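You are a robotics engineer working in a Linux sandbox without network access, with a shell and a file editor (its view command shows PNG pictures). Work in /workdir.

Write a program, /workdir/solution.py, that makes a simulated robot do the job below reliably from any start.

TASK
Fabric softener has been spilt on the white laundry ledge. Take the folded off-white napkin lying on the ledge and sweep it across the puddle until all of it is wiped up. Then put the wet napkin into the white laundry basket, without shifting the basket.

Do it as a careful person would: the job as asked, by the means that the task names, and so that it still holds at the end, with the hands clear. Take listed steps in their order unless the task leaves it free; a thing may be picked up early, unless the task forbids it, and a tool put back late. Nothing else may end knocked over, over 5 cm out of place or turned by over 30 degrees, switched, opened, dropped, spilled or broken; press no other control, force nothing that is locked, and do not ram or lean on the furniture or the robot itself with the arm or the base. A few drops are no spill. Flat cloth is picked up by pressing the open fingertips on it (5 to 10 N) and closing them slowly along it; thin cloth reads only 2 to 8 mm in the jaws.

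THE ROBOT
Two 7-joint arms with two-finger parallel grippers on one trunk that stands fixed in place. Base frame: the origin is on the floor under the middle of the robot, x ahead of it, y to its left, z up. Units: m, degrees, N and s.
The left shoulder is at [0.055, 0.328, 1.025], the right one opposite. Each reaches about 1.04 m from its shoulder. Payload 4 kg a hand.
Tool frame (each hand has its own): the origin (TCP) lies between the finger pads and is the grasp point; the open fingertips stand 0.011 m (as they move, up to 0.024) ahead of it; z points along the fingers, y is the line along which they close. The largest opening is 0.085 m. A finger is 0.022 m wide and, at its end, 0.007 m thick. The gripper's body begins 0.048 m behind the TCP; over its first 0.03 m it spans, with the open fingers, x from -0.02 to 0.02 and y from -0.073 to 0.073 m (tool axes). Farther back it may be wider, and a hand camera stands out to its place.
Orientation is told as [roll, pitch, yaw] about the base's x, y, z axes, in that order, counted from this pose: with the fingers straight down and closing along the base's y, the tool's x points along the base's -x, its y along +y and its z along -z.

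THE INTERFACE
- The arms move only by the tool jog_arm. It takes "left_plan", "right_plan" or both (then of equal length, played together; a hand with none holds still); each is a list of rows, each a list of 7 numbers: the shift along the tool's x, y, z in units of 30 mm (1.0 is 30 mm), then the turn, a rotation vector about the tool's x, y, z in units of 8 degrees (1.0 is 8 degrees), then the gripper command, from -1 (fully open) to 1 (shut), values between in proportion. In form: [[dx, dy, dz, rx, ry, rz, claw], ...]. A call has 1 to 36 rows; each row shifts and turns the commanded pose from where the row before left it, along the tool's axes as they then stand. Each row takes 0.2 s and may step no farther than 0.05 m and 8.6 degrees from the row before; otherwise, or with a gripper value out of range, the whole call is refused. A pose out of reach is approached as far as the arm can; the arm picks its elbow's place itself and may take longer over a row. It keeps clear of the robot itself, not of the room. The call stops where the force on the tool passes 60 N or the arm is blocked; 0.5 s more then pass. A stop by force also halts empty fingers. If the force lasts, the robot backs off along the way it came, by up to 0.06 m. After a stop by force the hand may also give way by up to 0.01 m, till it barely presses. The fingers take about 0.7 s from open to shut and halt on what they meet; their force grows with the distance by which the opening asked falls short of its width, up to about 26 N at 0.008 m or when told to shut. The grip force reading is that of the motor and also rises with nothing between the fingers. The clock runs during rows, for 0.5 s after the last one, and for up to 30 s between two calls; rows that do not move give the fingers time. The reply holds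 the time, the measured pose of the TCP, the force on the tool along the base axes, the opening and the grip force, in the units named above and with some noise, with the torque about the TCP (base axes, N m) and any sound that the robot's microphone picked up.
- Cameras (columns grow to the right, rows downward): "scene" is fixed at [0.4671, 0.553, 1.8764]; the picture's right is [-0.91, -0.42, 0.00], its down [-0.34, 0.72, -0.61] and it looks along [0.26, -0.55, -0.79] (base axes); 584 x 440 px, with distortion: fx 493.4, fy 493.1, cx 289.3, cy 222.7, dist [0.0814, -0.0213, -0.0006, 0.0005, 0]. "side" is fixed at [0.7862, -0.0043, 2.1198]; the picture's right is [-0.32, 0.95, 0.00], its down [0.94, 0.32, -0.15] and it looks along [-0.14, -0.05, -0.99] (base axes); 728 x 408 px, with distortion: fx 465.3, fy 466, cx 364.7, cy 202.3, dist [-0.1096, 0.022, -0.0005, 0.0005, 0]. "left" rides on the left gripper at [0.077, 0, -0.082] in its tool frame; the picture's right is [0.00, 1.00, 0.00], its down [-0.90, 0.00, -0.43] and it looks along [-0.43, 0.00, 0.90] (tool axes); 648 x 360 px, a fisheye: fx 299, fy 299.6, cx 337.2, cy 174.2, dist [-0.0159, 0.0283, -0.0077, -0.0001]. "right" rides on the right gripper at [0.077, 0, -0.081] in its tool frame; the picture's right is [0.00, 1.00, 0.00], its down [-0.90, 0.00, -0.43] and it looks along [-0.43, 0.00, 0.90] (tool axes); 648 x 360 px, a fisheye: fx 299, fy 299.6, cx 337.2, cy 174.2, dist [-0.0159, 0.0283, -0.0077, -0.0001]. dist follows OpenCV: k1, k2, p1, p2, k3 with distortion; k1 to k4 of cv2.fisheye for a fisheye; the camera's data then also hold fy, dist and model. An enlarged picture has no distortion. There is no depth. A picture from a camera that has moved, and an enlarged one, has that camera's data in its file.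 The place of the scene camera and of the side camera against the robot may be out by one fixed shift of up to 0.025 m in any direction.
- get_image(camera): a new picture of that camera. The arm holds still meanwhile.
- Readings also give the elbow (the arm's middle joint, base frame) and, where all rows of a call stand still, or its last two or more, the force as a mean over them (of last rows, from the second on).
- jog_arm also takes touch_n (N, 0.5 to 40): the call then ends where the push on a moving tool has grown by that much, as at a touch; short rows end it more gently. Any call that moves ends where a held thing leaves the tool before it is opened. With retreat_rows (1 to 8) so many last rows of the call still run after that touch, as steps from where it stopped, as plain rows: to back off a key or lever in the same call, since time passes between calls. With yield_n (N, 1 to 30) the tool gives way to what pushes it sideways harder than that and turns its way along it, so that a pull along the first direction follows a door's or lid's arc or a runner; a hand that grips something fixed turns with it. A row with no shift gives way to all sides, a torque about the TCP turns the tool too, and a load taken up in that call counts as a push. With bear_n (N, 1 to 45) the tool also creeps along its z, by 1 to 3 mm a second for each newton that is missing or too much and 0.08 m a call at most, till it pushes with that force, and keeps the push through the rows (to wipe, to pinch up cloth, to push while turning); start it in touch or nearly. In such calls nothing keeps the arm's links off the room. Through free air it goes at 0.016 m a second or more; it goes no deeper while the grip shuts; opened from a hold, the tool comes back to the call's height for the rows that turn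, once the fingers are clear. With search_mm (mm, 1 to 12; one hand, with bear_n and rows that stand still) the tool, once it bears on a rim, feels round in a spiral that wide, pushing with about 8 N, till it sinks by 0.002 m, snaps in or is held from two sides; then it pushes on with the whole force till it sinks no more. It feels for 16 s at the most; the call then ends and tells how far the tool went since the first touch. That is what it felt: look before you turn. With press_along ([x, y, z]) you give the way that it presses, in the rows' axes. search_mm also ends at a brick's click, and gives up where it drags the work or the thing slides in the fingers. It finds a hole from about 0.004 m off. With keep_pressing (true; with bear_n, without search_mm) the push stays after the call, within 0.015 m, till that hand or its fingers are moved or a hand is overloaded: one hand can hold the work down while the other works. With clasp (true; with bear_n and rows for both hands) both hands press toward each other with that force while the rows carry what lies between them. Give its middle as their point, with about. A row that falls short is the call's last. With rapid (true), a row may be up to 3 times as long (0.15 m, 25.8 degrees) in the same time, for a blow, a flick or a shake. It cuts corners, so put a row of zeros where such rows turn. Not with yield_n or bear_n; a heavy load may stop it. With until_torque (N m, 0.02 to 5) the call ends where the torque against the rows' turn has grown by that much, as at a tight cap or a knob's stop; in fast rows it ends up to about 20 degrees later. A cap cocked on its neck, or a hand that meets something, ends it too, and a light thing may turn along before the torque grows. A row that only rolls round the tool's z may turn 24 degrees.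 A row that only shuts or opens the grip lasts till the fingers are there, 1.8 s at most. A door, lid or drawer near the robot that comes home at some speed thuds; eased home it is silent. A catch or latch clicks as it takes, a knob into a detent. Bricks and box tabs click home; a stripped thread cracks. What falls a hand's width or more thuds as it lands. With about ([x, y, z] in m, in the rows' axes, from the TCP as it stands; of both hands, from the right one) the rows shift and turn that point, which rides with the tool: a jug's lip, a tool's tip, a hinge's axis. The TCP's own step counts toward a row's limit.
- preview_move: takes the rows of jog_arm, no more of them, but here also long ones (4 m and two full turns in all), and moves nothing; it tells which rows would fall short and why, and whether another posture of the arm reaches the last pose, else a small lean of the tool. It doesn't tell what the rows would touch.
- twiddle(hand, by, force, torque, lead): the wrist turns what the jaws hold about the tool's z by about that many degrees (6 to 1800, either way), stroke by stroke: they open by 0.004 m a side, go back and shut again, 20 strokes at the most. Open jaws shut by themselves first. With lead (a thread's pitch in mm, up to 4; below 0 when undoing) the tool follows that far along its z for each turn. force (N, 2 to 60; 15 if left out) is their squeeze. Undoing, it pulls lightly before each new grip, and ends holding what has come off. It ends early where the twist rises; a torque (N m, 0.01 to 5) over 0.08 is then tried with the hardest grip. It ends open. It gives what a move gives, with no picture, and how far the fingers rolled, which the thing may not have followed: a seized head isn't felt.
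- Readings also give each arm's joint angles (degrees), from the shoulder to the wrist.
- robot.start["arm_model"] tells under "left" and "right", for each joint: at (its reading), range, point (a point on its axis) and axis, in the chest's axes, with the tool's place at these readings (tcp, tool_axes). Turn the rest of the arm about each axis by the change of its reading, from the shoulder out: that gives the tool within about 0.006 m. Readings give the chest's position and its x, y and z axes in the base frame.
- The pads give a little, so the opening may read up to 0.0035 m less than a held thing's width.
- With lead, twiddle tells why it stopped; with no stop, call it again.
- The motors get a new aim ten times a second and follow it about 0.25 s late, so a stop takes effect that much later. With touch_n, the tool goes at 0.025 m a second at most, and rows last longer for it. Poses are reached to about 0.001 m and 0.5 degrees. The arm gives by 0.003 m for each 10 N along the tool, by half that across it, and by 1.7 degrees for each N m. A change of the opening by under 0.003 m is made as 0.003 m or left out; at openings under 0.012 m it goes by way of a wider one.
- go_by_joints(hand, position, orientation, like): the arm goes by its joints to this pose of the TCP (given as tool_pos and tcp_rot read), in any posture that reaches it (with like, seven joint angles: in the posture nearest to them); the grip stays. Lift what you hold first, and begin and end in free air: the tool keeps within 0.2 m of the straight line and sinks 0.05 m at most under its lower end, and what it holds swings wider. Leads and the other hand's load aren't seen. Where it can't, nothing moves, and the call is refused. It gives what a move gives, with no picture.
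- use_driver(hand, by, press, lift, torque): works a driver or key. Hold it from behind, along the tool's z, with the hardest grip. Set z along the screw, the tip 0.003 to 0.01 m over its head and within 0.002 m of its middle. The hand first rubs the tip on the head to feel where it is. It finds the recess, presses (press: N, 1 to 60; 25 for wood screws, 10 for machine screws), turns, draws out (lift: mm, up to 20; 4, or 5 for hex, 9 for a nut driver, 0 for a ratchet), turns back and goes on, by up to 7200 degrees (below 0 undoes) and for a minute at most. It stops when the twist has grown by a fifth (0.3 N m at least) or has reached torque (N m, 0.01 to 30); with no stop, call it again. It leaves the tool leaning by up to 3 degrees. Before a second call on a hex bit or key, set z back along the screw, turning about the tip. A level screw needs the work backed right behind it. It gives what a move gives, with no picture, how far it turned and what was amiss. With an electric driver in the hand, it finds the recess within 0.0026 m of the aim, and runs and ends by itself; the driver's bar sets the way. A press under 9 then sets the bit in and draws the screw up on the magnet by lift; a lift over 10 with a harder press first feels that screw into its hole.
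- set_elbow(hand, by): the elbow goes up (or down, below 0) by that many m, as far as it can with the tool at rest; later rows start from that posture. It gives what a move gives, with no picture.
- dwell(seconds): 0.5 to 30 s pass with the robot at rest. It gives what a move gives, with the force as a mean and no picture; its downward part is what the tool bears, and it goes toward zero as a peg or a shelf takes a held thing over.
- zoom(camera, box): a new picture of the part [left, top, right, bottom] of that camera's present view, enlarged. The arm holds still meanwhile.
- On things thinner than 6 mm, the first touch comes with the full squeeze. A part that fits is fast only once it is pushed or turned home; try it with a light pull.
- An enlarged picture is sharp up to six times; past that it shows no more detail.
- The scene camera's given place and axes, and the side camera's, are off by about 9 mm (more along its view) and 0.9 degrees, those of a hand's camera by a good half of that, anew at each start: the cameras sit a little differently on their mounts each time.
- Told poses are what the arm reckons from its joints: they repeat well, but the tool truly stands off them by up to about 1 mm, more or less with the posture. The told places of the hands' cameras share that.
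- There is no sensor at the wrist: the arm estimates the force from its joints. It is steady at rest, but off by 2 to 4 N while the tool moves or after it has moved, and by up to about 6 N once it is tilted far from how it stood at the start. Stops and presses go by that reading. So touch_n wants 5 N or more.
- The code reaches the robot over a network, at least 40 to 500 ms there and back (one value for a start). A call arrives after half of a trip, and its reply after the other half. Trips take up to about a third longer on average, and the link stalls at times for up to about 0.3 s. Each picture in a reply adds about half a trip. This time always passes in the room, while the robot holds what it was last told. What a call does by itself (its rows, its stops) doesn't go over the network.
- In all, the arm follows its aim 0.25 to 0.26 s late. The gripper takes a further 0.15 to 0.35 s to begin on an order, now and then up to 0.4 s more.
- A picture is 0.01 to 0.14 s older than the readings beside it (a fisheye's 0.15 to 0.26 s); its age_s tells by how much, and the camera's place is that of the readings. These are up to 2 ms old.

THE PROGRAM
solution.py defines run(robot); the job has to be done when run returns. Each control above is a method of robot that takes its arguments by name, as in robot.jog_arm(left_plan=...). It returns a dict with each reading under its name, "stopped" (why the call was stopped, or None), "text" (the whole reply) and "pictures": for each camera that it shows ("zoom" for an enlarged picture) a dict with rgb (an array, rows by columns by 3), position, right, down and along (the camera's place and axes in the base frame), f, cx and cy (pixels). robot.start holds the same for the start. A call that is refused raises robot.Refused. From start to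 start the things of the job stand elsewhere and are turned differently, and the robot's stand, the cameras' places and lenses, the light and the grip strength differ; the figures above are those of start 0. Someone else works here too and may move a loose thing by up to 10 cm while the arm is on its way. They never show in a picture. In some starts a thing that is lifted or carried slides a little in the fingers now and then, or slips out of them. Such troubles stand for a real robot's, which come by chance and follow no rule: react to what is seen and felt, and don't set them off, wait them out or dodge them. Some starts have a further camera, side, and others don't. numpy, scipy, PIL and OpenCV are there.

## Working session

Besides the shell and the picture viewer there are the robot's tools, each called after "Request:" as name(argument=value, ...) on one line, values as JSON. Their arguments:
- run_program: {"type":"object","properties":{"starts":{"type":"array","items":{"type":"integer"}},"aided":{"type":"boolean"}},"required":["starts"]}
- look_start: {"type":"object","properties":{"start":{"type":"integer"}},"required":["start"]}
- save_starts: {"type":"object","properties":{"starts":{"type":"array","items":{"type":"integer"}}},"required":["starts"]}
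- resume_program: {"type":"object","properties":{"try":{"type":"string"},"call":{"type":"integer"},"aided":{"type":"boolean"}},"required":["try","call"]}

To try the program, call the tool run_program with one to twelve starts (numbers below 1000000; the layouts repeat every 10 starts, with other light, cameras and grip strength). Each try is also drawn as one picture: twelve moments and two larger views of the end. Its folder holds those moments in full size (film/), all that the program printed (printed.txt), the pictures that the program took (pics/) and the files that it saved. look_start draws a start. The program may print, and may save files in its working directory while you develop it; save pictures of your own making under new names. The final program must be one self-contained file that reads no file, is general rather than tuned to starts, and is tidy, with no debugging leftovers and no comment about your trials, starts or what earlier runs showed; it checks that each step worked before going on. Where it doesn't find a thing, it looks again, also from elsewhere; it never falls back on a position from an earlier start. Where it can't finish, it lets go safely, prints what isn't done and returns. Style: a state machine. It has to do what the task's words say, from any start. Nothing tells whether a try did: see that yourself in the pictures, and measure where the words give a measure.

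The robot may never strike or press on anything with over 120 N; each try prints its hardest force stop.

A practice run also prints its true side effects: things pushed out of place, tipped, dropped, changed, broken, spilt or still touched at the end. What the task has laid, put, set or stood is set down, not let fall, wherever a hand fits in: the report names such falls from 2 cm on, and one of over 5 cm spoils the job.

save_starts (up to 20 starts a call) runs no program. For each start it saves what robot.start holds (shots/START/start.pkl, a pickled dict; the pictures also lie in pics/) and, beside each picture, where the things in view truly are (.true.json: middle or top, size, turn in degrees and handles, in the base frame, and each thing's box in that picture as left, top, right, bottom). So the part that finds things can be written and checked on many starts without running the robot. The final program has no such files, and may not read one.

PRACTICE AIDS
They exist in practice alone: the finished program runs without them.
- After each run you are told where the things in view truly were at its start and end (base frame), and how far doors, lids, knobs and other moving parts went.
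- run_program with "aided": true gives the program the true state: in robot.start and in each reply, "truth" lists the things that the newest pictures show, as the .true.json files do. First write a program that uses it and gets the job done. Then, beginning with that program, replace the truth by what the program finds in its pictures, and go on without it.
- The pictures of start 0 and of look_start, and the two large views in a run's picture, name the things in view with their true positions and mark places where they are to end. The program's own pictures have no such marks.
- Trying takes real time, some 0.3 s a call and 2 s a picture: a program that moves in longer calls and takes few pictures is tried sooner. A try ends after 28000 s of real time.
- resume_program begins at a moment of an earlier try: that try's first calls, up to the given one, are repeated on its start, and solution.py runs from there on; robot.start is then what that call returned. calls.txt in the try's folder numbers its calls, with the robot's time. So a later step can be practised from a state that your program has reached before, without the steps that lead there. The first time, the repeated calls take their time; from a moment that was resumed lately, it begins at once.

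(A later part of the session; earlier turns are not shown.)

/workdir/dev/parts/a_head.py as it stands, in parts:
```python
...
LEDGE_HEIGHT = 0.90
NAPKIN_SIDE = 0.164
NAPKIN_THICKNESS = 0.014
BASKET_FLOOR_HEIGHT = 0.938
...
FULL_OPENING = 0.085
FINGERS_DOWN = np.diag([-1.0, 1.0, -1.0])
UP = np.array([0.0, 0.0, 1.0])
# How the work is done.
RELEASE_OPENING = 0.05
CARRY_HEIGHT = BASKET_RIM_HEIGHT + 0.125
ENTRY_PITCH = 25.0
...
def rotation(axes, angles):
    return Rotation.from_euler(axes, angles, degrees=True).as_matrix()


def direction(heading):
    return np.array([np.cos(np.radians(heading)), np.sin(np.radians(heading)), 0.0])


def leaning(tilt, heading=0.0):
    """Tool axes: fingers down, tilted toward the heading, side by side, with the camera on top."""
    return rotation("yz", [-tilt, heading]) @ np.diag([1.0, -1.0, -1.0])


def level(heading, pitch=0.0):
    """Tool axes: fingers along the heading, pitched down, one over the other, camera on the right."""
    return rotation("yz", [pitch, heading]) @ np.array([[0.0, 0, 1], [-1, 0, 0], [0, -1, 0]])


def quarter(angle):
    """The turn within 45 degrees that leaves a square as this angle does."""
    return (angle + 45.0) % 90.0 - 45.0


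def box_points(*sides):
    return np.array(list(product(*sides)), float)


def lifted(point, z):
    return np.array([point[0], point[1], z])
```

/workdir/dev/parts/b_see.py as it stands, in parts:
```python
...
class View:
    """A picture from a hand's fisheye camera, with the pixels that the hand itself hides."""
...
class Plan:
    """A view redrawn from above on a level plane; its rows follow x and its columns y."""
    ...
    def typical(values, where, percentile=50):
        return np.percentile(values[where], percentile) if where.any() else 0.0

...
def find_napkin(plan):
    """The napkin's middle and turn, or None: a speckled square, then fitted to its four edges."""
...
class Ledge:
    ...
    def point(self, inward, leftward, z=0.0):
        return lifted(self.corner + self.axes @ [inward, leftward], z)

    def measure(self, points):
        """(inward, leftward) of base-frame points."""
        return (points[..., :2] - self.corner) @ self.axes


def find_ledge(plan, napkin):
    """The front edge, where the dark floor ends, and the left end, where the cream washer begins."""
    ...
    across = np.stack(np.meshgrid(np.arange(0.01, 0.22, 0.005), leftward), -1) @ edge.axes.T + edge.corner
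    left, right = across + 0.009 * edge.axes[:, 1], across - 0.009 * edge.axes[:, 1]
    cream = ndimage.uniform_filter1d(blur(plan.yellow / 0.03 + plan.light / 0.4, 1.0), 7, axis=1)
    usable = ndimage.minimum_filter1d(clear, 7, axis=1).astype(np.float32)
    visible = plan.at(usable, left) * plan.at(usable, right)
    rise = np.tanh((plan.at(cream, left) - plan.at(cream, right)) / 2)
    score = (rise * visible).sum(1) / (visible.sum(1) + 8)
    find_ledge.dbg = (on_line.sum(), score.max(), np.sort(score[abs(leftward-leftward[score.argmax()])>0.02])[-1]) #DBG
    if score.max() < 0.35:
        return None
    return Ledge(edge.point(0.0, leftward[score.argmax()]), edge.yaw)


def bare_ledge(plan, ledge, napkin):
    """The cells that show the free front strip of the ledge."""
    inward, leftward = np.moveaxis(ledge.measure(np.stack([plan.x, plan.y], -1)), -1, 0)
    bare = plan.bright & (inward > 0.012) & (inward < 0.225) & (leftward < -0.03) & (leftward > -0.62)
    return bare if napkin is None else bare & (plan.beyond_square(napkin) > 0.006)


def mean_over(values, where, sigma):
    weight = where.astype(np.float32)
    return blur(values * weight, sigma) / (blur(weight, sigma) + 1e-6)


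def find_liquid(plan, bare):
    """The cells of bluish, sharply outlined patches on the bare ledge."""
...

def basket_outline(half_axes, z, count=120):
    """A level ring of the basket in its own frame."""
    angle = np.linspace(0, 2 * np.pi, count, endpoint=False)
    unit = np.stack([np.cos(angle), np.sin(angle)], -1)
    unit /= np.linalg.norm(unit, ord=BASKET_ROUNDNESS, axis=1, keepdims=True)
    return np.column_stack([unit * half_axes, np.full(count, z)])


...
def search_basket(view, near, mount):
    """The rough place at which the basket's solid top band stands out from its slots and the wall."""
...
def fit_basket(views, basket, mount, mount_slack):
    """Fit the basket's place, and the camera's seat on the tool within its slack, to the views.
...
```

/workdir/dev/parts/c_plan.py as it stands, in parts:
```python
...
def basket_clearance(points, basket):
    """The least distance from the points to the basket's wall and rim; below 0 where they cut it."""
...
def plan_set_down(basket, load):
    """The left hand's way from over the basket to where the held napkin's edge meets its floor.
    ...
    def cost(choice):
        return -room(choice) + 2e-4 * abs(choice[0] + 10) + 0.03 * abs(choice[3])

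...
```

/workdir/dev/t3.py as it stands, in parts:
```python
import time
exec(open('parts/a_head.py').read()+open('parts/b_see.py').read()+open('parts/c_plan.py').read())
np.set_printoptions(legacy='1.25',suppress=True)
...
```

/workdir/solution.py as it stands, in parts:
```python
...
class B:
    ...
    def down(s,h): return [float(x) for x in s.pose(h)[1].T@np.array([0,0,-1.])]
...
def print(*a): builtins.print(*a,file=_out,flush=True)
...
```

```bash
cd /workdir/dev; python3 - <<'E'
s=open('parts/b_see.py').read()
s=s.replace("if score.max() < 0.35:","if score.max() < 0.2:")
s=s.replace('''def basket_outline(''','''def find_film(plan, bare):
    """The cells along the sharp outline of a faintly darker wet film on the bare ledge."""
    detail = mean_over(plan.light, bare, 2.0) - mean_over(plan.light, bare, 5.0)
    core = ndimage.binary_erosion(bare, iterations=6)
    noise = 1.5 * plan.typical(np.abs(detail), core)
    lines, count = ndimage.label(core & (detail < -max(2.5 * noise, 0.003)))
    long = [label + 1 for label, cut in enumerate(ndimage.find_objects(lines))
            if max(lines[cut].shape) * plan.CELL > 0.03]
    find_film.dbg = (noise, detail * core) #DBG
    return np.isin(lines, long)


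def basket_outline(''')
open('parts/b_see.py','w').write(s)
s=open('parts/c_plan.py').read()
s=s.replace("return -room(choice) + 2e-4 * abs(choice[0] + 10) + 0.03 * abs(choice[3])","return -min(room(choice), 0.035) + 2e-4 * (abs(choice[0] + 10) + choice[1]) + 0.03 * abs(choice[3])")
open('parts/c_plan.py','w').write(s)
s=open('parts/a_head.py').read()
s=s.replace('''RELEASE_OPENING = 0.05
''','''PRESS_FORCE = 8.0
TOUCH_FORCE = 6.0
PRESS_TILT = 30.0
TAKE_OPENING = 0.03
RELEASE_OPENING = 0.05
NAPKIN_YAW = -20.0                         # offers the right hand a corner and the left hand a side
RIGHT_TAKE_PLACE = (0.055, -0.15)          # of the napkin's middle: (inward, leftward) on the ledge
LEFT_TAKE_PLACE = (0.038, -0.21)
''')
open('parts/a_head.py','w').write(s)
E
cat > parts/d_arm.py <<'E'


# ---------------------------------------------------------------- moving

class Setback(Exception):
    """A step did not work out."""


class Arm:
    """One arm, moved through poses (position, tool axes) in the base frame."""

    def __init__(self, robot, side):
        self.robot, self.side = robot, side
        self.opening = FULL_OPENING
        self.way_out = []       # poses that lead from where the hand is working back to free air
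        self._note(robot.start)

    def _note(self, reply):
        self.position = np.array(reply[f"{self.side}_tool_pos"], float)
        self.axes = rotation("xyz", reply[f"{self.side}_tcp_rot"]) @ FINGERS_DOWN
        self.width = reply[f"{self.side}_grip_width"]
        self.stopped = reply.get("stopped")
        debug_reply(self, reply) #DBG

    @property
    def holds_napkin(self):
        return self.opening == 0 and 0.4 * NAPKIN_THICKNESS < self.width < 1.5 * NAPKIN_THICKNESS

    def _play(self, steps, **options):
        rows = [[*map(float, step), 1 - 2 * self.opening / FULL_OPENING] for step in steps]
        for first in range(0, len(rows), 36):
            self._note(self.robot.jog_arm(**{f"{self.side}_plan": rows[first:first + 36]}, **options))
            if self.stopped:
                break

    def _follow(self, poses, step, turn, **options):
        position, axes, steps = self.position, self.axes, []
        for goal, goal_axes in poses:
            twist = Rotation.from_matrix(axes.T @ goal_axes).as_rotvec(degrees=True)
            count = int(max(np.linalg.norm(goal - position) / step, np.linalg.norm(twist) / turn)) + 1
            for _ in range(count):
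                steps.append([*(axes.T @ (goal - position) / count / 0.03), *(twist / count / 8)])
                axes = axes @ Rotation.from_rotvec(twist / count, degrees=True).as_matrix()
            position = goal
        self._play(steps, **options)

    def _expect(self, position, axes):
        turn = np.degrees(Rotation.from_matrix(self.axes.T @ axes).magnitude())
        if np.linalg.norm(self.position - position) > 0.012 or turn > 5:
            raise Setback(f"the {self.side} hand did not get where it was sent ({self.stopped or 'out of reach'})")

    def move(self, *poses, step=0.035, turn=7.0):
        self._follow(poses, step, turn)
        self._expect(*poses[-1])

    def lift_off(self, height):
        """Straight up from the napkin; parting from it may halt the first try."""
        pose = (self.position + height * UP, self.axes)
        self._follow([pose], 0.02, 7.0)
        if self.stopped:
            self.move(pose)

    def feel(self, position, step=0.004):
        """Creep toward a position; True where something was touched on the way."""
        self._follow([(position, self.axes)], step, 7.0, touch_n=TOUCH_FORCE)
        return bool(self.stopped)

    def drag(self, *poses):
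        """Move level through the poses while the fingertips keep pressing down."""
        poses = [(lifted(position, self.position[2]), axes) for position, axes in poses]
        self._follow(poses, 0.012, 2.0, bear_n=PRESS_FORCE, press_along=(self.axes.T @ -UP).tolist())
        self._expect(lifted(poses[-1][0], self.position[2]), poses[-1][1])

    def set_jaws(self, opening):
        self.opening = opening
        self._play(np.zeros((2, 6)))

    def take_posture(self, position, axes, joints):
        """Go to a pose in the posture nearest to these joint angles."""
        angles = Rotation.from_matrix(axes @ FINGERS_DOWN).as_euler("xyz", degrees=True)
        self._note(self.robot.go_by_joints(hand=self.side, position=position.tolist(),
                                           orientation=angles.tolist(), like=joints))
        self._expect(position, axes)

    def leave(self, **pace):
        """Follow the way out to free air."""
        while self.way_out:
            self.move(self.way_out[0], **pace)
            self.way_out.pop(0)

    def look(self, load=None):
        reply = self.robot.get_image(camera=self.side)
        debug_picture(self, reply, load) #DBG
        return View(reply["pictures"][self.side], self.position, self.axes, self.width, load)
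E
cat > parts/e_job.py <<'E'


# ---------------------------------------------------------------- the job

class Job:
    """The state machine: each state is a method that returns the next state, or None at the end."""

    VISITS = {"survey": 30, "slide": 14, "fetch": 5, "recover": 8}     # any other state: 8

    def __init__(self, robot):
        self.robot = robot
        self.left, self.right = Arm(robot, "left"), Arm(robot, "right")
        self.ledge = None
        self.napkin = None
        self.wet = None         # (inward, leftward) of the cells of the ledge last seen wet
        self.basket = None
        self.mount = np.zeros(6)
        self.load = None        # the corners of the napkin in the left hand, in its tool frame
        self.way_in = None
        self.takes = self.wipes = 0
        self.swept = self.dry = self.in_basket = False

    def run(self):
        visits, state = {}, self.prepare
        while state is not None:
            name = state.__name__
            visits[name] = visits.get(name, 0) + 1
            if visits[name] > self.VISITS.get(name, 8):
                print(f"Giving up: the step '{name}' keeps coming back.")
                state = self.give_up
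            debug_state(self, state) #DBG
            try:
                state = state()
            except (Setback, self.robot.Refused) as trouble:
                print(f"Setback in the step '{name}': {trouble}")
                state = self.recover

    # ---- states: on the ledge

    def prepare(self):
        """Bring both arms, elbows up, into postures that can reach straight ahead."""
        self.right.take_posture(np.array([0.45, -0.33, 1.18]), leaning(20), [-20, 10, -15, 95, 0, 60, 0])
        self.left.take_posture(np.array([0.45, 0.33, 1.28]), leaning(40), [0, 5, 0, 95, 0, 60, 0])
        return self.survey

    def survey(self):
        """Find the napkin, the ledge and what is still wet, from one viewpoint after another."""
        for shift in ((0, 0, 0), (0.04, 0.07, -0.03), (-0.04, -0.08, 0.03), (0.03, -0.2, -0.03)):
            above = np.array([0.60, -0.33, 1.16]) if self.ledge is None else self.ledge.point(-0.05, -0.24, 1.15)
            self.right.move((above + shift, leaning(31)))
            view = self.right.look()
            self.napkin = self.napkin_in(view)
            plan = Plan(view, LEDGE_HEIGHT, view.position[:2] + [0.07, 0], (0.22, 0.42))
            self.ledge = find_ledge(plan, self.napkin) or self.ledge
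            if self.napkin is not None and self.ledge is not None:
                self.judge_wetness(plan)
                return self.next_on_ledge()
        if self.load is not None:
            return self.verify
        print("The napkin or the ledge is not to be seen.")
        return self.give_up

    def slide(self):
        """Slide the napkin under the fingertips to where a hand can take it."""
        place = self.place_wanted()
        turn = quarter(self.ledge.yaw + NAPKIN_YAW - self.napkin.yaw)
        pose_at = self.press_on_napkin(turn)
        path = [pose_at(place, 1.0)]
        # The napkin follows a turn of the fingertips only while it slides.
        if abs(turn) > 300 * np.linalg.norm(self.ledge.measure(self.napkin.centre) - place) + 4:
            path.insert(0, pose_at((0.115, place[1]), 0.5))
        self.right.drag(*path)
        self.right.lift_off(0.06)
        return self.survey

    def take(self):
        """Take the napkin by its overhanging corner with the right hand and try the grip with a lift."""
        self.takes += 1
        hand, heading = self.right, self.napkin.yaw + 45
        between = (self.ledge.point(-0.12, RIGHT_TAKE_PLACE[1] - 0.12, 1.06), leaning(45, 10))
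        hand.move(between)
        self.grip_overhang(hand, heading, 0.009, [between])
        held = (hand.position, level(heading))
        hand.way_out.insert(0, held)
        hand.move((held[0] + 0.04 * UP, held[1]), step=0.015)
        if not hand.holds_napkin:
            raise Setback("the napkin did not come up with the right hand")
        return self.sweep

    def sweep(self):
        """Sweep the held napkin flat across the puddle and back, and leave it lying at the edge."""
        hand = self.right
        position, axes = hand.way_out[0]
        inward, leftward = self.ledge.measure(position)
        beyond = self.ledge.point(inward, self.wet[:, 1].min() - 0.07, position[2] - 0.002)
        start = (lifted(position, beyond[2]), axes)
        hand.move(start, (beyond, level(self.ledge.yaw + 10)), start, step=0.012)
        if not hand.holds_napkin:
            raise Setback("the napkin left the right hand")
        self.swept = True
        hand.set_jaws(TAKE_OPENING)
        hand.way_out.pop(0)
        hand.leave()
        return self.survey

    def wipe(self):
        """Press the napkin down and rub it to and fro over all that is wet."""
        self.wipes += 1
        (near, right_end), (far, left_end) = self.wet.min(0), self.wet.max(0)
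        lane = np.clip((near + far) / 2, 0.075, 0.13)
        left = (lane, min(max(left_end + 0.12, RIGHT_TAKE_PLACE[1]), -0.125))
        right = (lane, max(right_end - 0.08, -0.50))
        pose_at = self.press_on_napkin(quarter(self.ledge.yaw + NAPKIN_YAW - self.napkin.yaw))
        self.right.drag(pose_at(left, 0.0), *[pose_at(end, 1.0) for end in (right, left) * 2])
        self.right.lift_off(0.06)
        return self.survey

    # ---- states: into the basket

    def find_basket(self):
        """Find the basket with the left camera, from above and from the side, which also sets its seat."""
        hand = self.left
        guess = self.ledge.point(0.18, 0.30)
        for shift in ((0, 0, 0), (-0.03, 0.06, 0.02), (-0.03, -0.06, 0.02)):
            hand.move((lifted(guess + [-0.23, 0, 0], 1.36) + shift, leaning(54)))
            views = [hand.look()]
            basket, mount = fit_basket(views, search_basket(views[0], guess, np.zeros(6)), np.zeros(6), 0.005)
            if basket is None:
                continue
            hand.move((lifted(basket.centre + [-0.17, -0.06, 0], 1.32), level(-15, 35)))
            views.append(hand.look())
            self.basket, self.mount = fit_basket(views, basket, np.zeros(6), 0.005)
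            debug("basket", basket, self.basket, self.mount, fit_basket.dbg) #DBG
            if self.basket is not None:
                return self.fetch
        print("The basket is not to be seen.")
        return self.give_up

    def fetch(self):
        """Take the napkin by its overhanging side with the left hand, while the right one watches."""
        hand, heading = self.left, self.napkin.yaw
        self.right.move((self.ledge.point(-0.05, LEFT_TAKE_PLACE[1] - 0.29, 1.15), leaning(31)))
        between = (self.ledge.point(-0.11, LEFT_TAKE_PLACE[1] + 0.06, CARRY_HEIGHT - 0.04), level(heading, 15))
        hand.move(between)
        edge_error = self.grip_overhang(hand, heading, 0.005, [between])
        seen = self.napkin_in(self.right.look())
        debug("seen in hand", seen, self.napkin, edge_error) #DBG
        if seen is None or np.linalg.norm(seen.centre - self.napkin.centre) > 0.02:
            raise Setback("the napkin does not lie in the left hand as expected")
        corners = box_points(*[(-size / 2, size / 2) for size in (NAPKIN_SIDE, NAPKIN_SIDE, NAPKIN_THICKNESS)])
        centre = lifted(self.napkin.centre + edge_error, hand.position[2])
        self.load = (corners @ rotation("z", self.napkin.yaw).T + centre - hand.position) @ hand.axes
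        hand.way_out.insert(0, (hand.position, hand.axes))
        return self.carry

    def carry(self):
        """Lift the napkin over the ledge, carry it to the basket and make sure of the basket's place."""
        hand = self.left
        position, axes = hand.way_out[0]
        over_ledge = self.ledge.point(0.0, self.ledge.measure(position)[1])
        before_basket = (lifted(self.basket.centre + [-0.17, -0.06, 0], 1.32), level(-15, 10))
        for pose in ((position + 0.04 * UP, axes), (lifted(over_ledge, position[2] + 0.08), axes),
                     (lifted(over_ledge, CARRY_HEIGHT), axes), before_basket):
            hand.move(pose, step=0.025)
            hand.way_out.insert(0, pose)
            if not hand.holds_napkin:
                raise Setback("the napkin left the left hand")
        view = hand.look(self.load * [1.1, 2.2, 1])
        basket, _ = fit_basket([view], self.basket, self.mount, 0.0005)
        if basket is None:
            basket, _ = fit_basket([view], search_basket(view, self.basket.centre, self.mount), self.mount, 0.0005)
        debug("basket again", basket, fit_basket.dbg) #DBG
        if basket is not None and np.linalg.norm(basket.centre - self.basket.centre) > 0.012:
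            self.basket = basket
        return self.set_down

    def set_down(self):
        """Lower the napkin until its far edge stands on the basket's floor, and let it lie back there."""
        hand = self.left
        way, room = plan_set_down(self.basket, self.load)
        debug("room", room, plan_set_down.dbg) #DBG
        if room < 0:
            print("The hand does not fit into the basket from here.")
            return self.give_up
        hand.move(way(0.0), step=0.025, turn=5.0)
        hand.way_out.insert(0, way(0.0))
        hand.move(way(0.88), step=0.015)
        if not hand.holds_napkin:
            raise Setback("the napkin left the left hand")
        hand.move(way(0.92), step=0.005)
        touched = hand.feel(way(1.06)[0], 0.003)
        debug("touched", touched, hand.position - way(1.0)[0]) #DBG
        hand.way_out = [way(0.7), way(0.0)]
        hand.set_jaws(RELEASE_OPENING)
        hand.leave(step=0.015)
        return self.verify

    def verify(self):
        """Look into the basket for the napkin."""
        hand = self.left
        hand.opening = FULL_OPENING
        for shift, tilt in (((-0.11, 0, 0), 36), ((-0.09, 0.07, 0), 32), ((-0.09, -0.07, 0), 32)):
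            hand.move((lifted(self.basket.centre + shift, 1.25), leaning(tilt)))
            plan = Plan(hand.look(), BASKET_FLOOR_HEIGHT + 0.012, self.basket.centre[:2], (0.16, 0.24))
            napkin = find_napkin(plan)
            debug("in basket", napkin, find_napkin.dbg) #DBG
            self.in_basket = napkin is not None and basket_clearance(
                lifted(napkin.centre, BASKET_FLOOR_HEIGHT)[None], self.basket) > 0.03
            if self.in_basket:
                break
        hand.move((lifted(self.basket.centre + [-0.3, 0.08, 0], 1.32), leaning(40)))
        if self.in_basket:
            return self.finish
        self.load = None
        return self.survey

    # ---- states: trouble and the end

    def recover(self):
        """Put down what is held, free the hands and look afresh."""
        self.free_hands()
        return self.survey

    def give_up(self):
        try:
            self.free_hands()
        except (Setback, self.robot.Refused) as trouble:
            print(f"A hand could not be withdrawn: {trouble}")
        return self.finish

    def finish(self):
        undone = [text for done, text in ((self.dry, "the ledge was not seen dry"),
                                          (self.in_basket, "the napkin was not seen in the basket")) if not done]
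        print("Not done: " + "; ".join(undone) + "." if undone else
              "Done: the puddle is wiped up and the napkin lies in the basket.")

    # ---- steps that the states share

    def napkin_in(self, view):
        plan = Plan(view, LEDGE_HEIGHT + 0.011, view.position[:2] + [0.07, 0], (0.22, 0.42))
        napkin = find_napkin(plan)
        debug("napkin", napkin, find_napkin.dbg) #DBG
        return napkin

    def judge_wetness(self, plan):
        """Note where the ledge is wet; after a wipe that left nothing to see, it is dry."""
        if self.dry:
            return
        bare = bare_ledge(plan, self.ledge, self.napkin)
        cells = self.ledge.measure(np.stack([plan.x, plan.y], -1))
        liquid = find_liquid(plan, bare)
        if liquid.any():
            self.wet = cells[liquid] if self.wet is None else np.vstack([self.wet, cells[liquid]])
        debug_wet(self, plan, bare, liquid) #DBG
        if self.wipes:
            self.dry = not liquid.any() and not find_film(plan, bare).any()

    def place_wanted(self):
        return LEFT_TAKE_PLACE if self.wiping_over() else RIGHT_TAKE_PLACE

    def wiping_over(self):
        return self.dry or self.wipes >= 4

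    def next_on_ledge(self):
        if not self.wiping_over() and (self.swept or self.takes >= 2):
            return self.wipe
        miss = np.abs(self.ledge.measure(self.napkin.centre) - self.place_wanted())
        debug("miss", self.ledge.measure(self.napkin.centre) - self.place_wanted(), self.ledge.corner, self.ledge.yaw) #DBG
        if miss[0] > 0.009 or miss[1] > 0.025 or abs(quarter(self.napkin.yaw - self.ledge.yaw - NAPKIN_YAW)) > 8:
            return self.slide
        if self.wiping_over():
            return self.find_basket
        if self.wet is None:
            print("No puddle is to be seen.")
            return self.give_up
        return self.take

    def press_on_napkin(self, turn):
        """Set the right fingertips on the napkin, following it if it is moved meanwhile.

        Returns the hand's pose as a function of the napkin's place on the ledge and the part of `turn` made.
        """
        hand, axes = self.right, leaning(PRESS_TILT, -turn / 2)
        lowest = LEDGE_HEIGHT + NAPKIN_THICKNESS + 0.003
        unseen = 0
        for _ in range(5):
            inward, leftward = self.ledge.measure(self.napkin.centre)
            spot = self.ledge.point(inward + np.clip(0.08 - inward, -0.035, 0.02), leftward - np.clip(leftward + 0.09, 0, 0.03))
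            hand.move((lifted(spot - [0.02, 0, 0], 1.02), axes))
            expected, self.napkin = self.napkin, self.napkin_in(hand.look())
            if self.napkin is None:
                raise Setback("the napkin is not where it was")
            if np.linalg.norm(self.napkin.centre - expected.centre) > 0.015:
                continue
            hand.way_out = [(hand.position, axes)]
            hand.move((lifted(spot, lowest + 0.024), axes), step=0.025)
            touched = hand.feel(lifted(spot, lowest))
            seen = self.napkin_in(hand.look())
            unseen += seen is None
            if touched and (unseen > 1 if seen is None else np.linalg.norm(seen.centre - self.napkin.centre) < 0.02):
                break
            hand.lift_off(0.05)
        else:
            raise Setback("the fingertips did not get onto the napkin")
        hand.way_out = []
        offset = lifted(hand.position - self.napkin.centre, 0.0)

        def pose_at(place, part):
            return self.ledge.point(*place) + rotation("z", part * turn) @ offset, rotation("z", part * turn) @ axes
        return pose_at

    def grip_overhang(self, hand, heading, gap, way_out):
        """Close a level hand on the napkin where it overhangs, with the lower finger `gap` from the ledge.

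        Returns how far the ledge's edge was felt to lie from where it was seen.
        """
        axes, along = level(heading), direction(heading)
        across = np.radians(heading - self.ledge.yaw)
        tip = 0.023 * np.cos(across) + 0.011 * abs(np.sin(across))
        centre = lifted(self.napkin.centre, LEDGE_HEIGHT + NAPKIN_THICKNESS / 2)
        contact = centre - along * (self.ledge.measure(centre)[0] + tip) / np.cos(across)
        stand_off = contact - 0.09 * along
        hand.opening = TAKE_OPENING
        hand.way_out = way_out
        hand.move((stand_off + 0.07 * UP, axes), (stand_off, axes))
        hand.way_out = [(stand_off, axes), (stand_off + 0.07 * UP, axes)] + way_out
        hand.move((contact - 0.018 * along, axes), step=0.015)
        if not hand.feel(contact + 0.018 * along, 0.003):
            raise Setback("the ledge's edge was not felt")
        edge_error = (self.ledge.measure(hand.position)[0] + tip) * direction(self.ledge.yaw)
        debug("edge error", edge_error) #DBG
        hand.move((lifted(hand.position - gap * along, centre[2]), axes), step=0.005)
        hand.set_jaws(0.0)
        if not hand.holds_napkin:
            raise Setback(f"the {hand.side} hand closed on nothing")
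        return edge_error

    def free_hands(self):
        for hand in (self.left, self.right):
            while hand.holds_napkin and len(hand.way_out) > 3:
                hand.move(hand.way_out[0], step=0.02)
                hand.way_out.pop(0)
            if hand.opening == 0:
                hand.set_jaws(TAKE_OPENING)
            hand.leave()


def run(robot):
    Job(robot).run()
E
cat > parts/f_dbg.py <<'E'


import pickle, time
np.set_printoptions(legacy='1.25', suppress=True, precision=3)
_log = open('log.txt', 'w')
_dbg = {'n': 0, 'state': '', 'k': None}
def _fmt(a):
    if isinstance(a, (Napkin,Basket)): return f"({a.centre[0]:.3f},{a.centre[1]:.3f},{a.yaw:.1f})"
    if isinstance(a, tuple): return '(' + ' '.join(_fmt(x) for x in a) + ')'
    if isinstance(a, (float, np.floating)): return f'{a:.3f}'
    return str(a)
def debug(*a): print('   ', *[_fmt(x) for x in a], file=_log, flush=True)
def _truth(r):
    for t in r.get('truth', []) or []:
        if 'napkin' in t['name']:
            k = (t['centre'], t['yaw'], t['tilt'])
            if k != _dbg['k']: debug('   TRUE', t['centre'], quarter(t['yaw']), t['tilt'])
            _dbg['k'] = k
def debug_state(job, state): _dbg['state'] = state.__name__; print('==', state.__name__, file=_log, flush=True)
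def debug_reply(arm, r):
    h = arm.side
    extra = [l[:150] for l in r.get('text', '').split('\n') if l and not l.startswith(('left_', 'right_', 'chest', 'time_s', 'stopped', 'right joints', 'left joints'))]
    print(' ', h[0], r['time_s'], np.round(r[h + '_tool_pos'], 3), np.round(r[h + '_tcp_rot']).astype(int), 'F', np.round(r[h + '_force']).astype(int), 'w', r[h + '_grip_width'],
          'q', np.round(r[h + '_joint angles']).astype(int), ('STOP ' + r['stopped'][20:75]) if r.get('stopped') else '', *extra, file=_log, flush=True)
    _truth(r)
def debug_picture(arm, r, load):
    _dbg['n'] += 1
    _truth(r)
    p = dict(r['pictures'][arm.side], pose=(arm.position, arm.axes), width=arm.width, load=load, state=_dbg['state'], truth=r.get('truth'), side=arm.side)
    pickle.dump(p, open(f"v{_dbg['n']:02d}.pkl", 'wb')); debug('pic', _dbg['n'])
def debug_wet(job, plan, bare, liquid):
    film = find_film(plan, bare)
    debug('liquid', liquid.sum(), 'film', film.sum(), 'noise', find_film.dbg[0]*100)
    im = np.dstack([np.clip(128 + find_film.dbg[1] * 12000, 0, 255)] * 3); im[film] = (255, 0, 0); im[liquid] = (0, 0, 255)
    cv2.imwrite(f"wet{_dbg['n']:02d}.png", im[::-1, ::-1, ::-1].astype(np.uint8))
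E
cat > build.sh <<'E'
cd /workdir/dev/parts
if [ "$1" = final ]; then cat a_head.py b_see.py c_plan.py d_arm.py e_job.py | grep -v '#DBG' > /workdir/solution.py
else cat a_head.py b_see.py c_plan.py d_arm.py e_job.py f_dbg.py > /workdir/solution.py; fi
python3 -m py_compile /workdir/solution.py && rm -rf /workdir/__pycache__
E
sh build.sh
```

```text
(no output)
```

Request:
run_program(starts=[25], aided=true)

```text
start 25: the program ran to its end; ended at 201 s after 109 calls; force stops 0; side effects: none; picture: runs/011_start25/film.png
truly, at the start (base frame, m): folded napkin middle [0.848, -0.259, 0.907], turned -94.0 degrees; white laundry basket top [0.885, 0.135, 0.937], turned -90.0 degrees; washer program button middle [0.539, 0.281, 0.888], slid to -0.0 (shut 0.0, open 0.003); washer water level button middle [0.539, 0.226, 0.888], slid to -0.0 (shut 0.0, open 0.003); washer start button middle [0.539, 0.04, 0.888], slid to -0.0 (shut 0.0, open 0.003); washer power button middle [0.539, -0.015, 0.888], slid to -0.0 (shut 0.0, open 0.003)
truly, at the end (base frame, m): folded napkin middle [0.707, -0.359, 0.907], turned -111.0 degrees; white laundry basket top [0.885, 0.135, 0.937], turned -90.0 degrees; fabric softener bottle middle [1.015, -0.222, 1.051], turned -10.0 degrees; laundry powder pail middle [1.05, -0.38, 1.042], turned -87.0 degrees; dosing cup middle [1.01, -0.325, 1.216], turned -90.0 degrees; lid middle [1.015, -0.222, 1.184], turned -10.0 degrees; powder pail lid middle [1.05, -0.372, 1.189], turned -87.0 degrees; washer program button middle [0.539, 0.281, 0.888], slid to -0.0 (shut 0.0, open 0.003); washer power button middle [0.539, -0.015, 0.888], slid to -0.0 (shut 0.0, open 0.003); washer water level button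 middle [0.539, 0.226, 0.888], slid to -0.0 (shut 0.0, open 0.003)
truly, parts that move: washer program button slides from 0 (shut) to 3 (open) mm: -0 at the start, -0 to -0 on the way, -0 at the end; washer water level button slides from 0 (shut) to 3 (open) mm: -0 at the start, -0 to -0 on the way, -0 at the end; washer start button slides from 0 (shut) to 3 (open) mm: -0 at the start, -0 to -0 on the way, -0 at the end; washer power button slides from 0 (shut) to 3 (open) mm: -0 at the start, -0 to -0 on the way, -0 at the end; dryer timer dial turns from 0 (shut) to 240 (open) degrees: 0 at the start, 0 to 0 on the way, 0 at the end; washing machine lid turns from 0 (shut) to 100 (open) degrees: -0 at the start, -0 to -0 on the way, -0 at the end; dryer heat dial turns from -50 (shut) to 50 (open) degrees: 0 at the start, 0 to 0 on the way, 0 at the end
Setback in the step 'wipe': the napkin is not where it was
Setback in the step 'wipe': the napkin is not where it was
Setback in the step 'slide': the napkin is not where it was
Setback in the step 'slide': the napkin is not where it was
Setback in the step 'slide': the napkin is not where it was
Setback in the step 'slide': the napkin is not where it was
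Setback in the step 'slide': the napkin is not where it was
Setback in the step 'slide': the napkin is not where it was
Setback in the step 'slide': the napkin is not where it was
Giving up: the step 'recover' keeps coming back.
Not done: the napkin was not seen in the basket.
```

```bash
cd /workdir; cut -c1-170 runs/011_start25/log.txt | head -150
```

```text
  l 0.0 [0.374 0.334 1.13 ] [0 0 0] F [0 0 0] w 0.0853 q [-109  -20  -78   90  -20   94 -150] 
       TRUE [0.848, -0.259, 0.907] -4.000 0
  r 0.0 [ 0.374 -0.336  1.13 ] [0 0 0] F [0 0 0] w 0.0853 q [104 -28  70  93  26  96 147] 
== prepare
  r 8.1 [ 0.45 -0.33  1.18] [  0  20 180] F [ 0  2 -1] w 0.0853 q [-12  -4 -10  89  -1  75   1] 
  l 16.4 [0.45  0.329 1.28 ] [   0   40 -180] F [ 0  1 -2] w 0.0853 q [ -2 -15  -1  89  -1  66   1] 
== survey
  r 17.9 [ 0.6   -0.329  1.16 ] [   0   31 -180] F [-2  0  0] w 0.0853 q [ -9  10 -11  83   3  57  -2] 
    pic 1
    napkin (0.844,-0.255,-3.0) (0.976 0.958 0.993 [0.25  0.807 0.35  0.713] 0.175)
    liquid 3597 film 1605 noise 0.450
    miss [0.08  0.065] [ 0.709 -0.169] -0.520
== slide
  r 20.5 [ 0.789 -0.26   1.02 ] [   0   30 -171] F [ 1  1 -1] w 0.0853 q [ -2  41 -13  61  10  49  -2] 
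    pic 2
    napkin (0.852,-0.257,-8.0) (0.961 0.993 0.910 [0.781 0.805 0.583 0.533] 0.164)
  r 22.1 [ 0.809 -0.26   0.942] [   0   30 -171] F [ 0  1 -2] w 0.0853 q [ -1  47 -12  64  10  40  -2] 
  r 24.1 [ 0.809 -0.26   0.927] [   0   30 -171] F [0 1 0] w 0.0853 q [ -1  47 -12  66  10  37  -2] STOP ght hand): the force on the tool changed by as much as 
       TRUE [0.848, -0.259, 0.907] -3.000 0
    pic 3
    napkin (0.853,-0.257,-8.0) (0.613 0.833 0.635 [0.492 0.785 0.508 0.524] 0.159)
  r 26.7 [ 0.724 -0.308  0.925] [  0  30 171] F [6 2 7] w 0.0856 q [  6  36   2  87  11  27 -22] 
       TRUE [0.762, -0.318, 0.906] -20.000 0
  r 28.1 [ 0.72  -0.31   0.978] [  0  30 172] F [ 3  2 -1] w 0.0853 q [  5  32   1  83  10  36 -20] 
       TRUE [0.762, -0.318, 0.907] -20.000 0
== survey
  r 29.8 [ 0.657 -0.407  1.15 ] [  0  31 180] F [ 2  1 -2] w 0.0853 q [-16  19  -8  73  -2  58   9] 
    pic 4
    napkin (0.767,-0.320,-21.0) (1.128 1.000 1.000 [0.707 0.691 0.83  0.853] 0.167)
    liquid 3495 film 1552 noise 0.448
    miss [0.001 0.001] [ 0.712 -0.17 ] -0.518
== take
  r 31.8 [ 0.591 -0.439  1.06 ] [   0   45 -170] F [ 0  1 -1] w 0.0853 q [-61  15 -45 109 -29  23  55] 
  r 35.7 [ 0.603 -0.392  0.907] [-90   0 114] F [ 1  0 -2] w 0.0304 q [-86 122 -89 125 -28 -20  57] 
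  r 37.3 [ 0.669 -0.365  0.908] [-90   0 114] F [-1 -2 -4] w 0.0304 q [-73 121 -93 118 -17 -23  46] 
  r 39.3 [ 0.68  -0.358  0.907] [-90   0 114] F [-2 -2 -2] w 0.0304 q [-71 121 -94 117 -16 -24  46] STOP ght hand): the force on the tool changed by as much as 
    edge error [-0.005  0.    -0.   ]
  r 40.3 [ 0.673 -0.362  0.907] [-90   0 114] F [ 1 -1 -2] w 0.0304 q [-72 121 -93 118 -16 -24  46] 
  r 41.9 [ 0.673 -0.363  0.907] [-90   0 114] F [ 0 -1 -3] w 0.0099 q [-72 120 -93 117 -17 -23  46] 
       TRUE [0.762, -0.317, 0.906] -20.000 0
  r 43.1 [ 0.672 -0.362  0.947] [-90   0 114] F [ 0 -2 -5] w 0.0099 q [-71 116 -96 120 -18 -27  42] 
       TRUE [0.762, -0.318, 0.947] -21.000 0
== sweep
  r 50.9 [ 0.671 -0.509  0.906] [-90   0 106] F [ 0 -4  1] w 0.0099 q [-84 115 -90 109 -22 -11  46] 
       TRUE [0.766, -0.475, 0.906] -28.000 0
  r 53.8 [ 0.673 -0.366  0.906] [-90   0 114] F [ 2 -5  2] w 0.0099 q [-73 122 -93 117 -16 -22  46] 
       TRUE [0.762, -0.319, 0.905] -20.000 0
  r 56.1 [ 0.673 -0.366  0.906] [-90   0 114] F [ 1 -3 -2] w 0.0299 q [-73 121 -93 117 -16 -22  46] 
       TRUE [0.762, -0.319, 0.907] -20.000 0
  r 57.4 [ 0.602 -0.39   0.907] [-90   0 114] F [ 1  0 -3] w 0.0299 q [-86 119 -86 125 -18 -19  45] 
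  r 58.7 [ 0.604 -0.392  0.976] [-90   0 114] F [ 0 -1 -5] w 0.0299 q [-82 110 -95 129 -24 -26  40] 
  r 62.1 [ 0.59  -0.441  1.06 ] [   0   45 -170] F [ 0  1 -2] w 0.0299 q [-69  18 -55 109 -19  21  46] 
== survey
  r 63.8 [ 0.66  -0.408  1.15 ] [   0   31 -180] F [-1 -1 -2] w 0.0299 q [-25  20 -22  72   6  58   4] 
    pic 5
    napkin (0.769,-0.320,-20.5) (1.111 1.000 0.991 [0.735 0.746 0.695 0.822] 0.167)
    liquid 94 film 522 noise 0.426
== wipe
  r 65.8 [ 0.769 -0.32   1.02 ] [  0  30 180] F [-1  1  0] w 0.0299 q [ -8  37 -16  67  15  47 -10] 
    pic 6
    napkin (0.775,-0.320,-23.0) (0.744 0.526 0.937 [0.644 0.651 0.244 0.434] 0.161)
  r 67.5 [ 0.789 -0.321  0.941] [   0   30 -180] F [ 1  1 -2] w 0.0299 q [ -6  44 -14  70  17  38 -12] 
  r 68.8 [ 0.789 -0.321  0.938] [   0   30 -180] F [0 0 0] w 0.0299 q [ -6  44 -13  70  17  37 -12] STOP ght hand): the force on the tool changed by as much as 
    pic 7
    napkin None (0.561 0.374 0.907 [0.718 0.541 0.25  0.375] 0.158)
  r 70.2 [ 0.789 -0.321  0.987] [   0   30 -180] F [ 1  2 -3] w 0.0299 q [ -6  42 -14  66  15  44 -10] 
  r 71.2 [ 0.772 -0.319  1.02 ] [   0   30 -180] F [ 2  2 -2] w 0.0299 q [ -7  38 -15  66  14  47 -10] 
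    pic 8
    napkin (0.778,-0.322,-23.0) (0.702 0.534 0.925 [0.588 0.737 0.241 0.452] 0.159)
  r 72.9 [ 0.792 -0.321  0.941] [  0  30 180] F [ 0  0 -1] w 0.0299 q [ -6  44 -13  69  15  38 -11] 
  r 74.1 [ 0.792 -0.32   0.938] [  0  30 180] F [ 0 -2 -3] w 0.0299 q [ -6  44 -13  69  15  38 -11] STOP ght hand): the force on the tool changed by as much as 
    pic 9
    napkin None (0.538 0.335 0.899 [0.74  0.439 0.25  0.343] 0.163)
  r 82.1 [ 0.845 -0.659  0.936] [  0  31 180] F [0 0 9] w 0.0304 q [-30  71 -22  14   7  68  27] 
       TRUE [0.811, -0.636, 0.906] -23.000 0
  r 89.9 [ 0.848 -0.395  0.936] [   0   31 -180] F [0 7 7] w 0.0304 q [-11  53 -13  53  10  44   1] 
       TRUE [0.815, -0.385, 0.906] -21.000 0
  r 97.7 [ 0.848 -0.522  0.936] [   0   31 -180] F [ 1 -5  9] w 0.0307 q [-22  57 -16  45   7  49  14] 
       TRUE [0.817, -0.51, 0.906] -18.000 0
  r 101.7 [ 0.849 -0.321  0.936] [   0   31 -180] F [ 0 -4  9] w 0.0304 q [-2 52 -8 55 10 43 -6] 
       TRUE [0.819, -0.318, 0.906] -17.000 0
  r 103.2 [ 0.848 -0.318  0.984] [  0  30 180] F [0 1 1] w 0.0299 q [-2 50 -8 48  9 52 -5] 
       TRUE [0.819, -0.318, 0.907] -17.000 0
== survey
  r 105.4 [ 0.661 -0.409  1.15 ] [  0  31 180] F [1 0 0] w 0.0299 q [-19  19 -13  72   0  58   8] 
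    pic 10
    napkin (0.822,-0.321,-17.0) (1.150 1.000 1.000 [0.702 0.793 0.783 0.787] 0.167)
    liquid 0 film 81 noise 0.357
== wipe
  r 107.6 [ 0.771 -0.322  1.02 ] [   0   30 -178] F [ 0  0 -1] w 0.0299 q [ -5  37 -10  67   8  46  -3] 
    pic 11
    napkin (0.822,-0.318,-17.5) (0.937 0.814 0.960 [0.713 0.804 0.384 0.577] 0.163)
  r 109.2 [ 0.79  -0.321  0.942] [   0   30 -178] F [ 0  1 -1] w 0.0299 q [-4 43 -8 70  8 37 -5] 
  r 110.5 [ 0.79  -0.321  0.938] [   0   30 -179] F [0 0 1] w 0.0299 q [-4 44 -8 70  8 37 -5] STOP ght hand): the force on the tool changed by as much as 
    pic 12
    napkin (0.823,-0.320,-16.5) (0.892 0.707 0.953 [0.606 0.795 0.274 0.616] 0.159)
  r 118.5 [ 0.802 -0.617  0.936] [  1  31 179] F [ 0 -2  7] w 0.0304 q [-32  55 -17  49   3  48  23] 
       TRUE [0.829, -0.605, 0.906] -19.000 0
  r 126.2 [ 0.804 -0.45   0.936] [  0  31 178] F [ 0  2 10] w 0.0304 q [-16  47 -10  65   4  38   7] 
       TRUE [0.833, -0.445, 0.906] -15.000 0
  r 134.0 [ 0.803 -0.478  0.936] [  0  31 178] F [ 2 -5  7] w 0.0307 q [-18  48 -10  64   3  39  10] 
       TRUE [0.834, -0.475, 0.906] -12.000 0
  r 137.2 [ 0.805 -0.32   0.936] [  0  31 179] F [ 0 -2 10] w 0.0304 q [ 0 45 -2 68  6 36 -6] 
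       TRUE [0.835, -0.322, 0.906] -9.000 0
  r 138.6 [ 0.804 -0.321  0.987] [  0  30 179] F [ 1  0 -2] w 0.0299 q [ 0 43 -3 62  5 46 -6] 
       TRUE [0.835, -0.322, 0.907] -9.000 0
== survey
  r 140.7 [ 0.659 -0.41   1.149] [  0  31 180] F [ 0  1 -2] w 0.0299 q [-16  19  -8  73  -2  57  10] 
    pic 13
    napkin (0.840,-0.324,-10.0) (1.108 1.000 1.000 [0.674 0.728 0.779 0.803] 0.169)
    liquid 0 film 115 noise 0.350
== wipe
  r 142.8 [ 0.787 -0.324  1.02 ] [   0   30 -175] F [ 0  1 -1] w 0.0299 q [-4 39 -7 63  2 48  4] 
    pic 14
    napkin None (0.920 0.931 0.920 [0.375 0.415 0.279 0.246] 0.169)
== recover
== survey
  r 144.9 [ 0.659 -0.409  1.15 ] [   0   31 -180] F [ 3  2 -1] w 0.0299 q [-15  19  -8  73  -2  58   9] 
    pic 15
    napkin (0.840,-0.324,-10.0) (1.105 1.000 1.000 [0.646 0.783 0.806 0.783] 0.169)
    liquid 0 film 36 noise 0.371
== wipe
  r 147.1 [ 0.786 -0.324  1.02 ] [   0   30 -175] F [ 0  0 -2] w 0.0299 q [-4 39 -7 63  2 48  4] 
    pic 16
    napkin (0.864,-0.325,-38.0) (0.904 0.953 0.902 [0.405 0.454 0.278 0.295] 0.169)
  r 148.2 [ 0.809 -0.325  1.021] [   0   30 -174] F [-1  0 -1] w 0.0299 q [-4 43 -7 56  2 52  5] 
    pic 17
    napkin None (0.918 0.901 0.867 [0.362 0.431 0.225 0.278] 0.168)
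== recover
== survey
  r 151.1 [ 0.661 -0.41   1.149] [  0  31 180] F [ 0  1 -2] w 0.0299 q [-15  19  -8  73  -2  58   9] 
    pic 18
    napkin (0.839,-0.323,-10.0) (1.120 1.000 1.000 [0.665 0.764 0.792 0.806] 0.168)
    liquid 0 film 0 noise 0.370
    miss [0.09  0.057] [ 0.712 -0.169] -0.435
== slide
  r 154.0 [ 0.783 -0.324  1.021] [   0   30 -175] F [-1  0 -2] w 0.0299 q [-4 39 -7 64  2 48  4] 
    pic 19
    napkin (0.865,-0.324,-38.0) (0.914 0.961 0.898 [0.402 0.459 0.278 0.296] 0.169)
  r 155.0 [ 0.809 -0.324  1.02 ] [   0   30 -175] F [ 1  0 -3] w 0.0299 q [-4 43 -6 56  2 51  4] 
    pic 20
    napkin None (0.881 0.834 0.900 [0.379 0.425 0.299 0.207] 0.167)
== recover
== survey
  r 157.9 [ 0.662 -0.408  1.149] [   0   31 -180] F [ 0 -1 -1] w 0.0299 q [-15  19  -7  73  -3  58  10] 
    pic 21
    napkin (0.839,-0.323,-10.0) (1.126 1.000 1.000 [0.658 0.806 0.79  0.806] 0.168)
    miss [0.09  0.058] [ 0.712 -0.17 ] -0.459
== slide
  r 160.7 [ 0.784 -0.325  1.021] [   0   30 -175] F [-1  0 -4] w 0.0299 q [-4 39 -7 63  2 48  4] 
```

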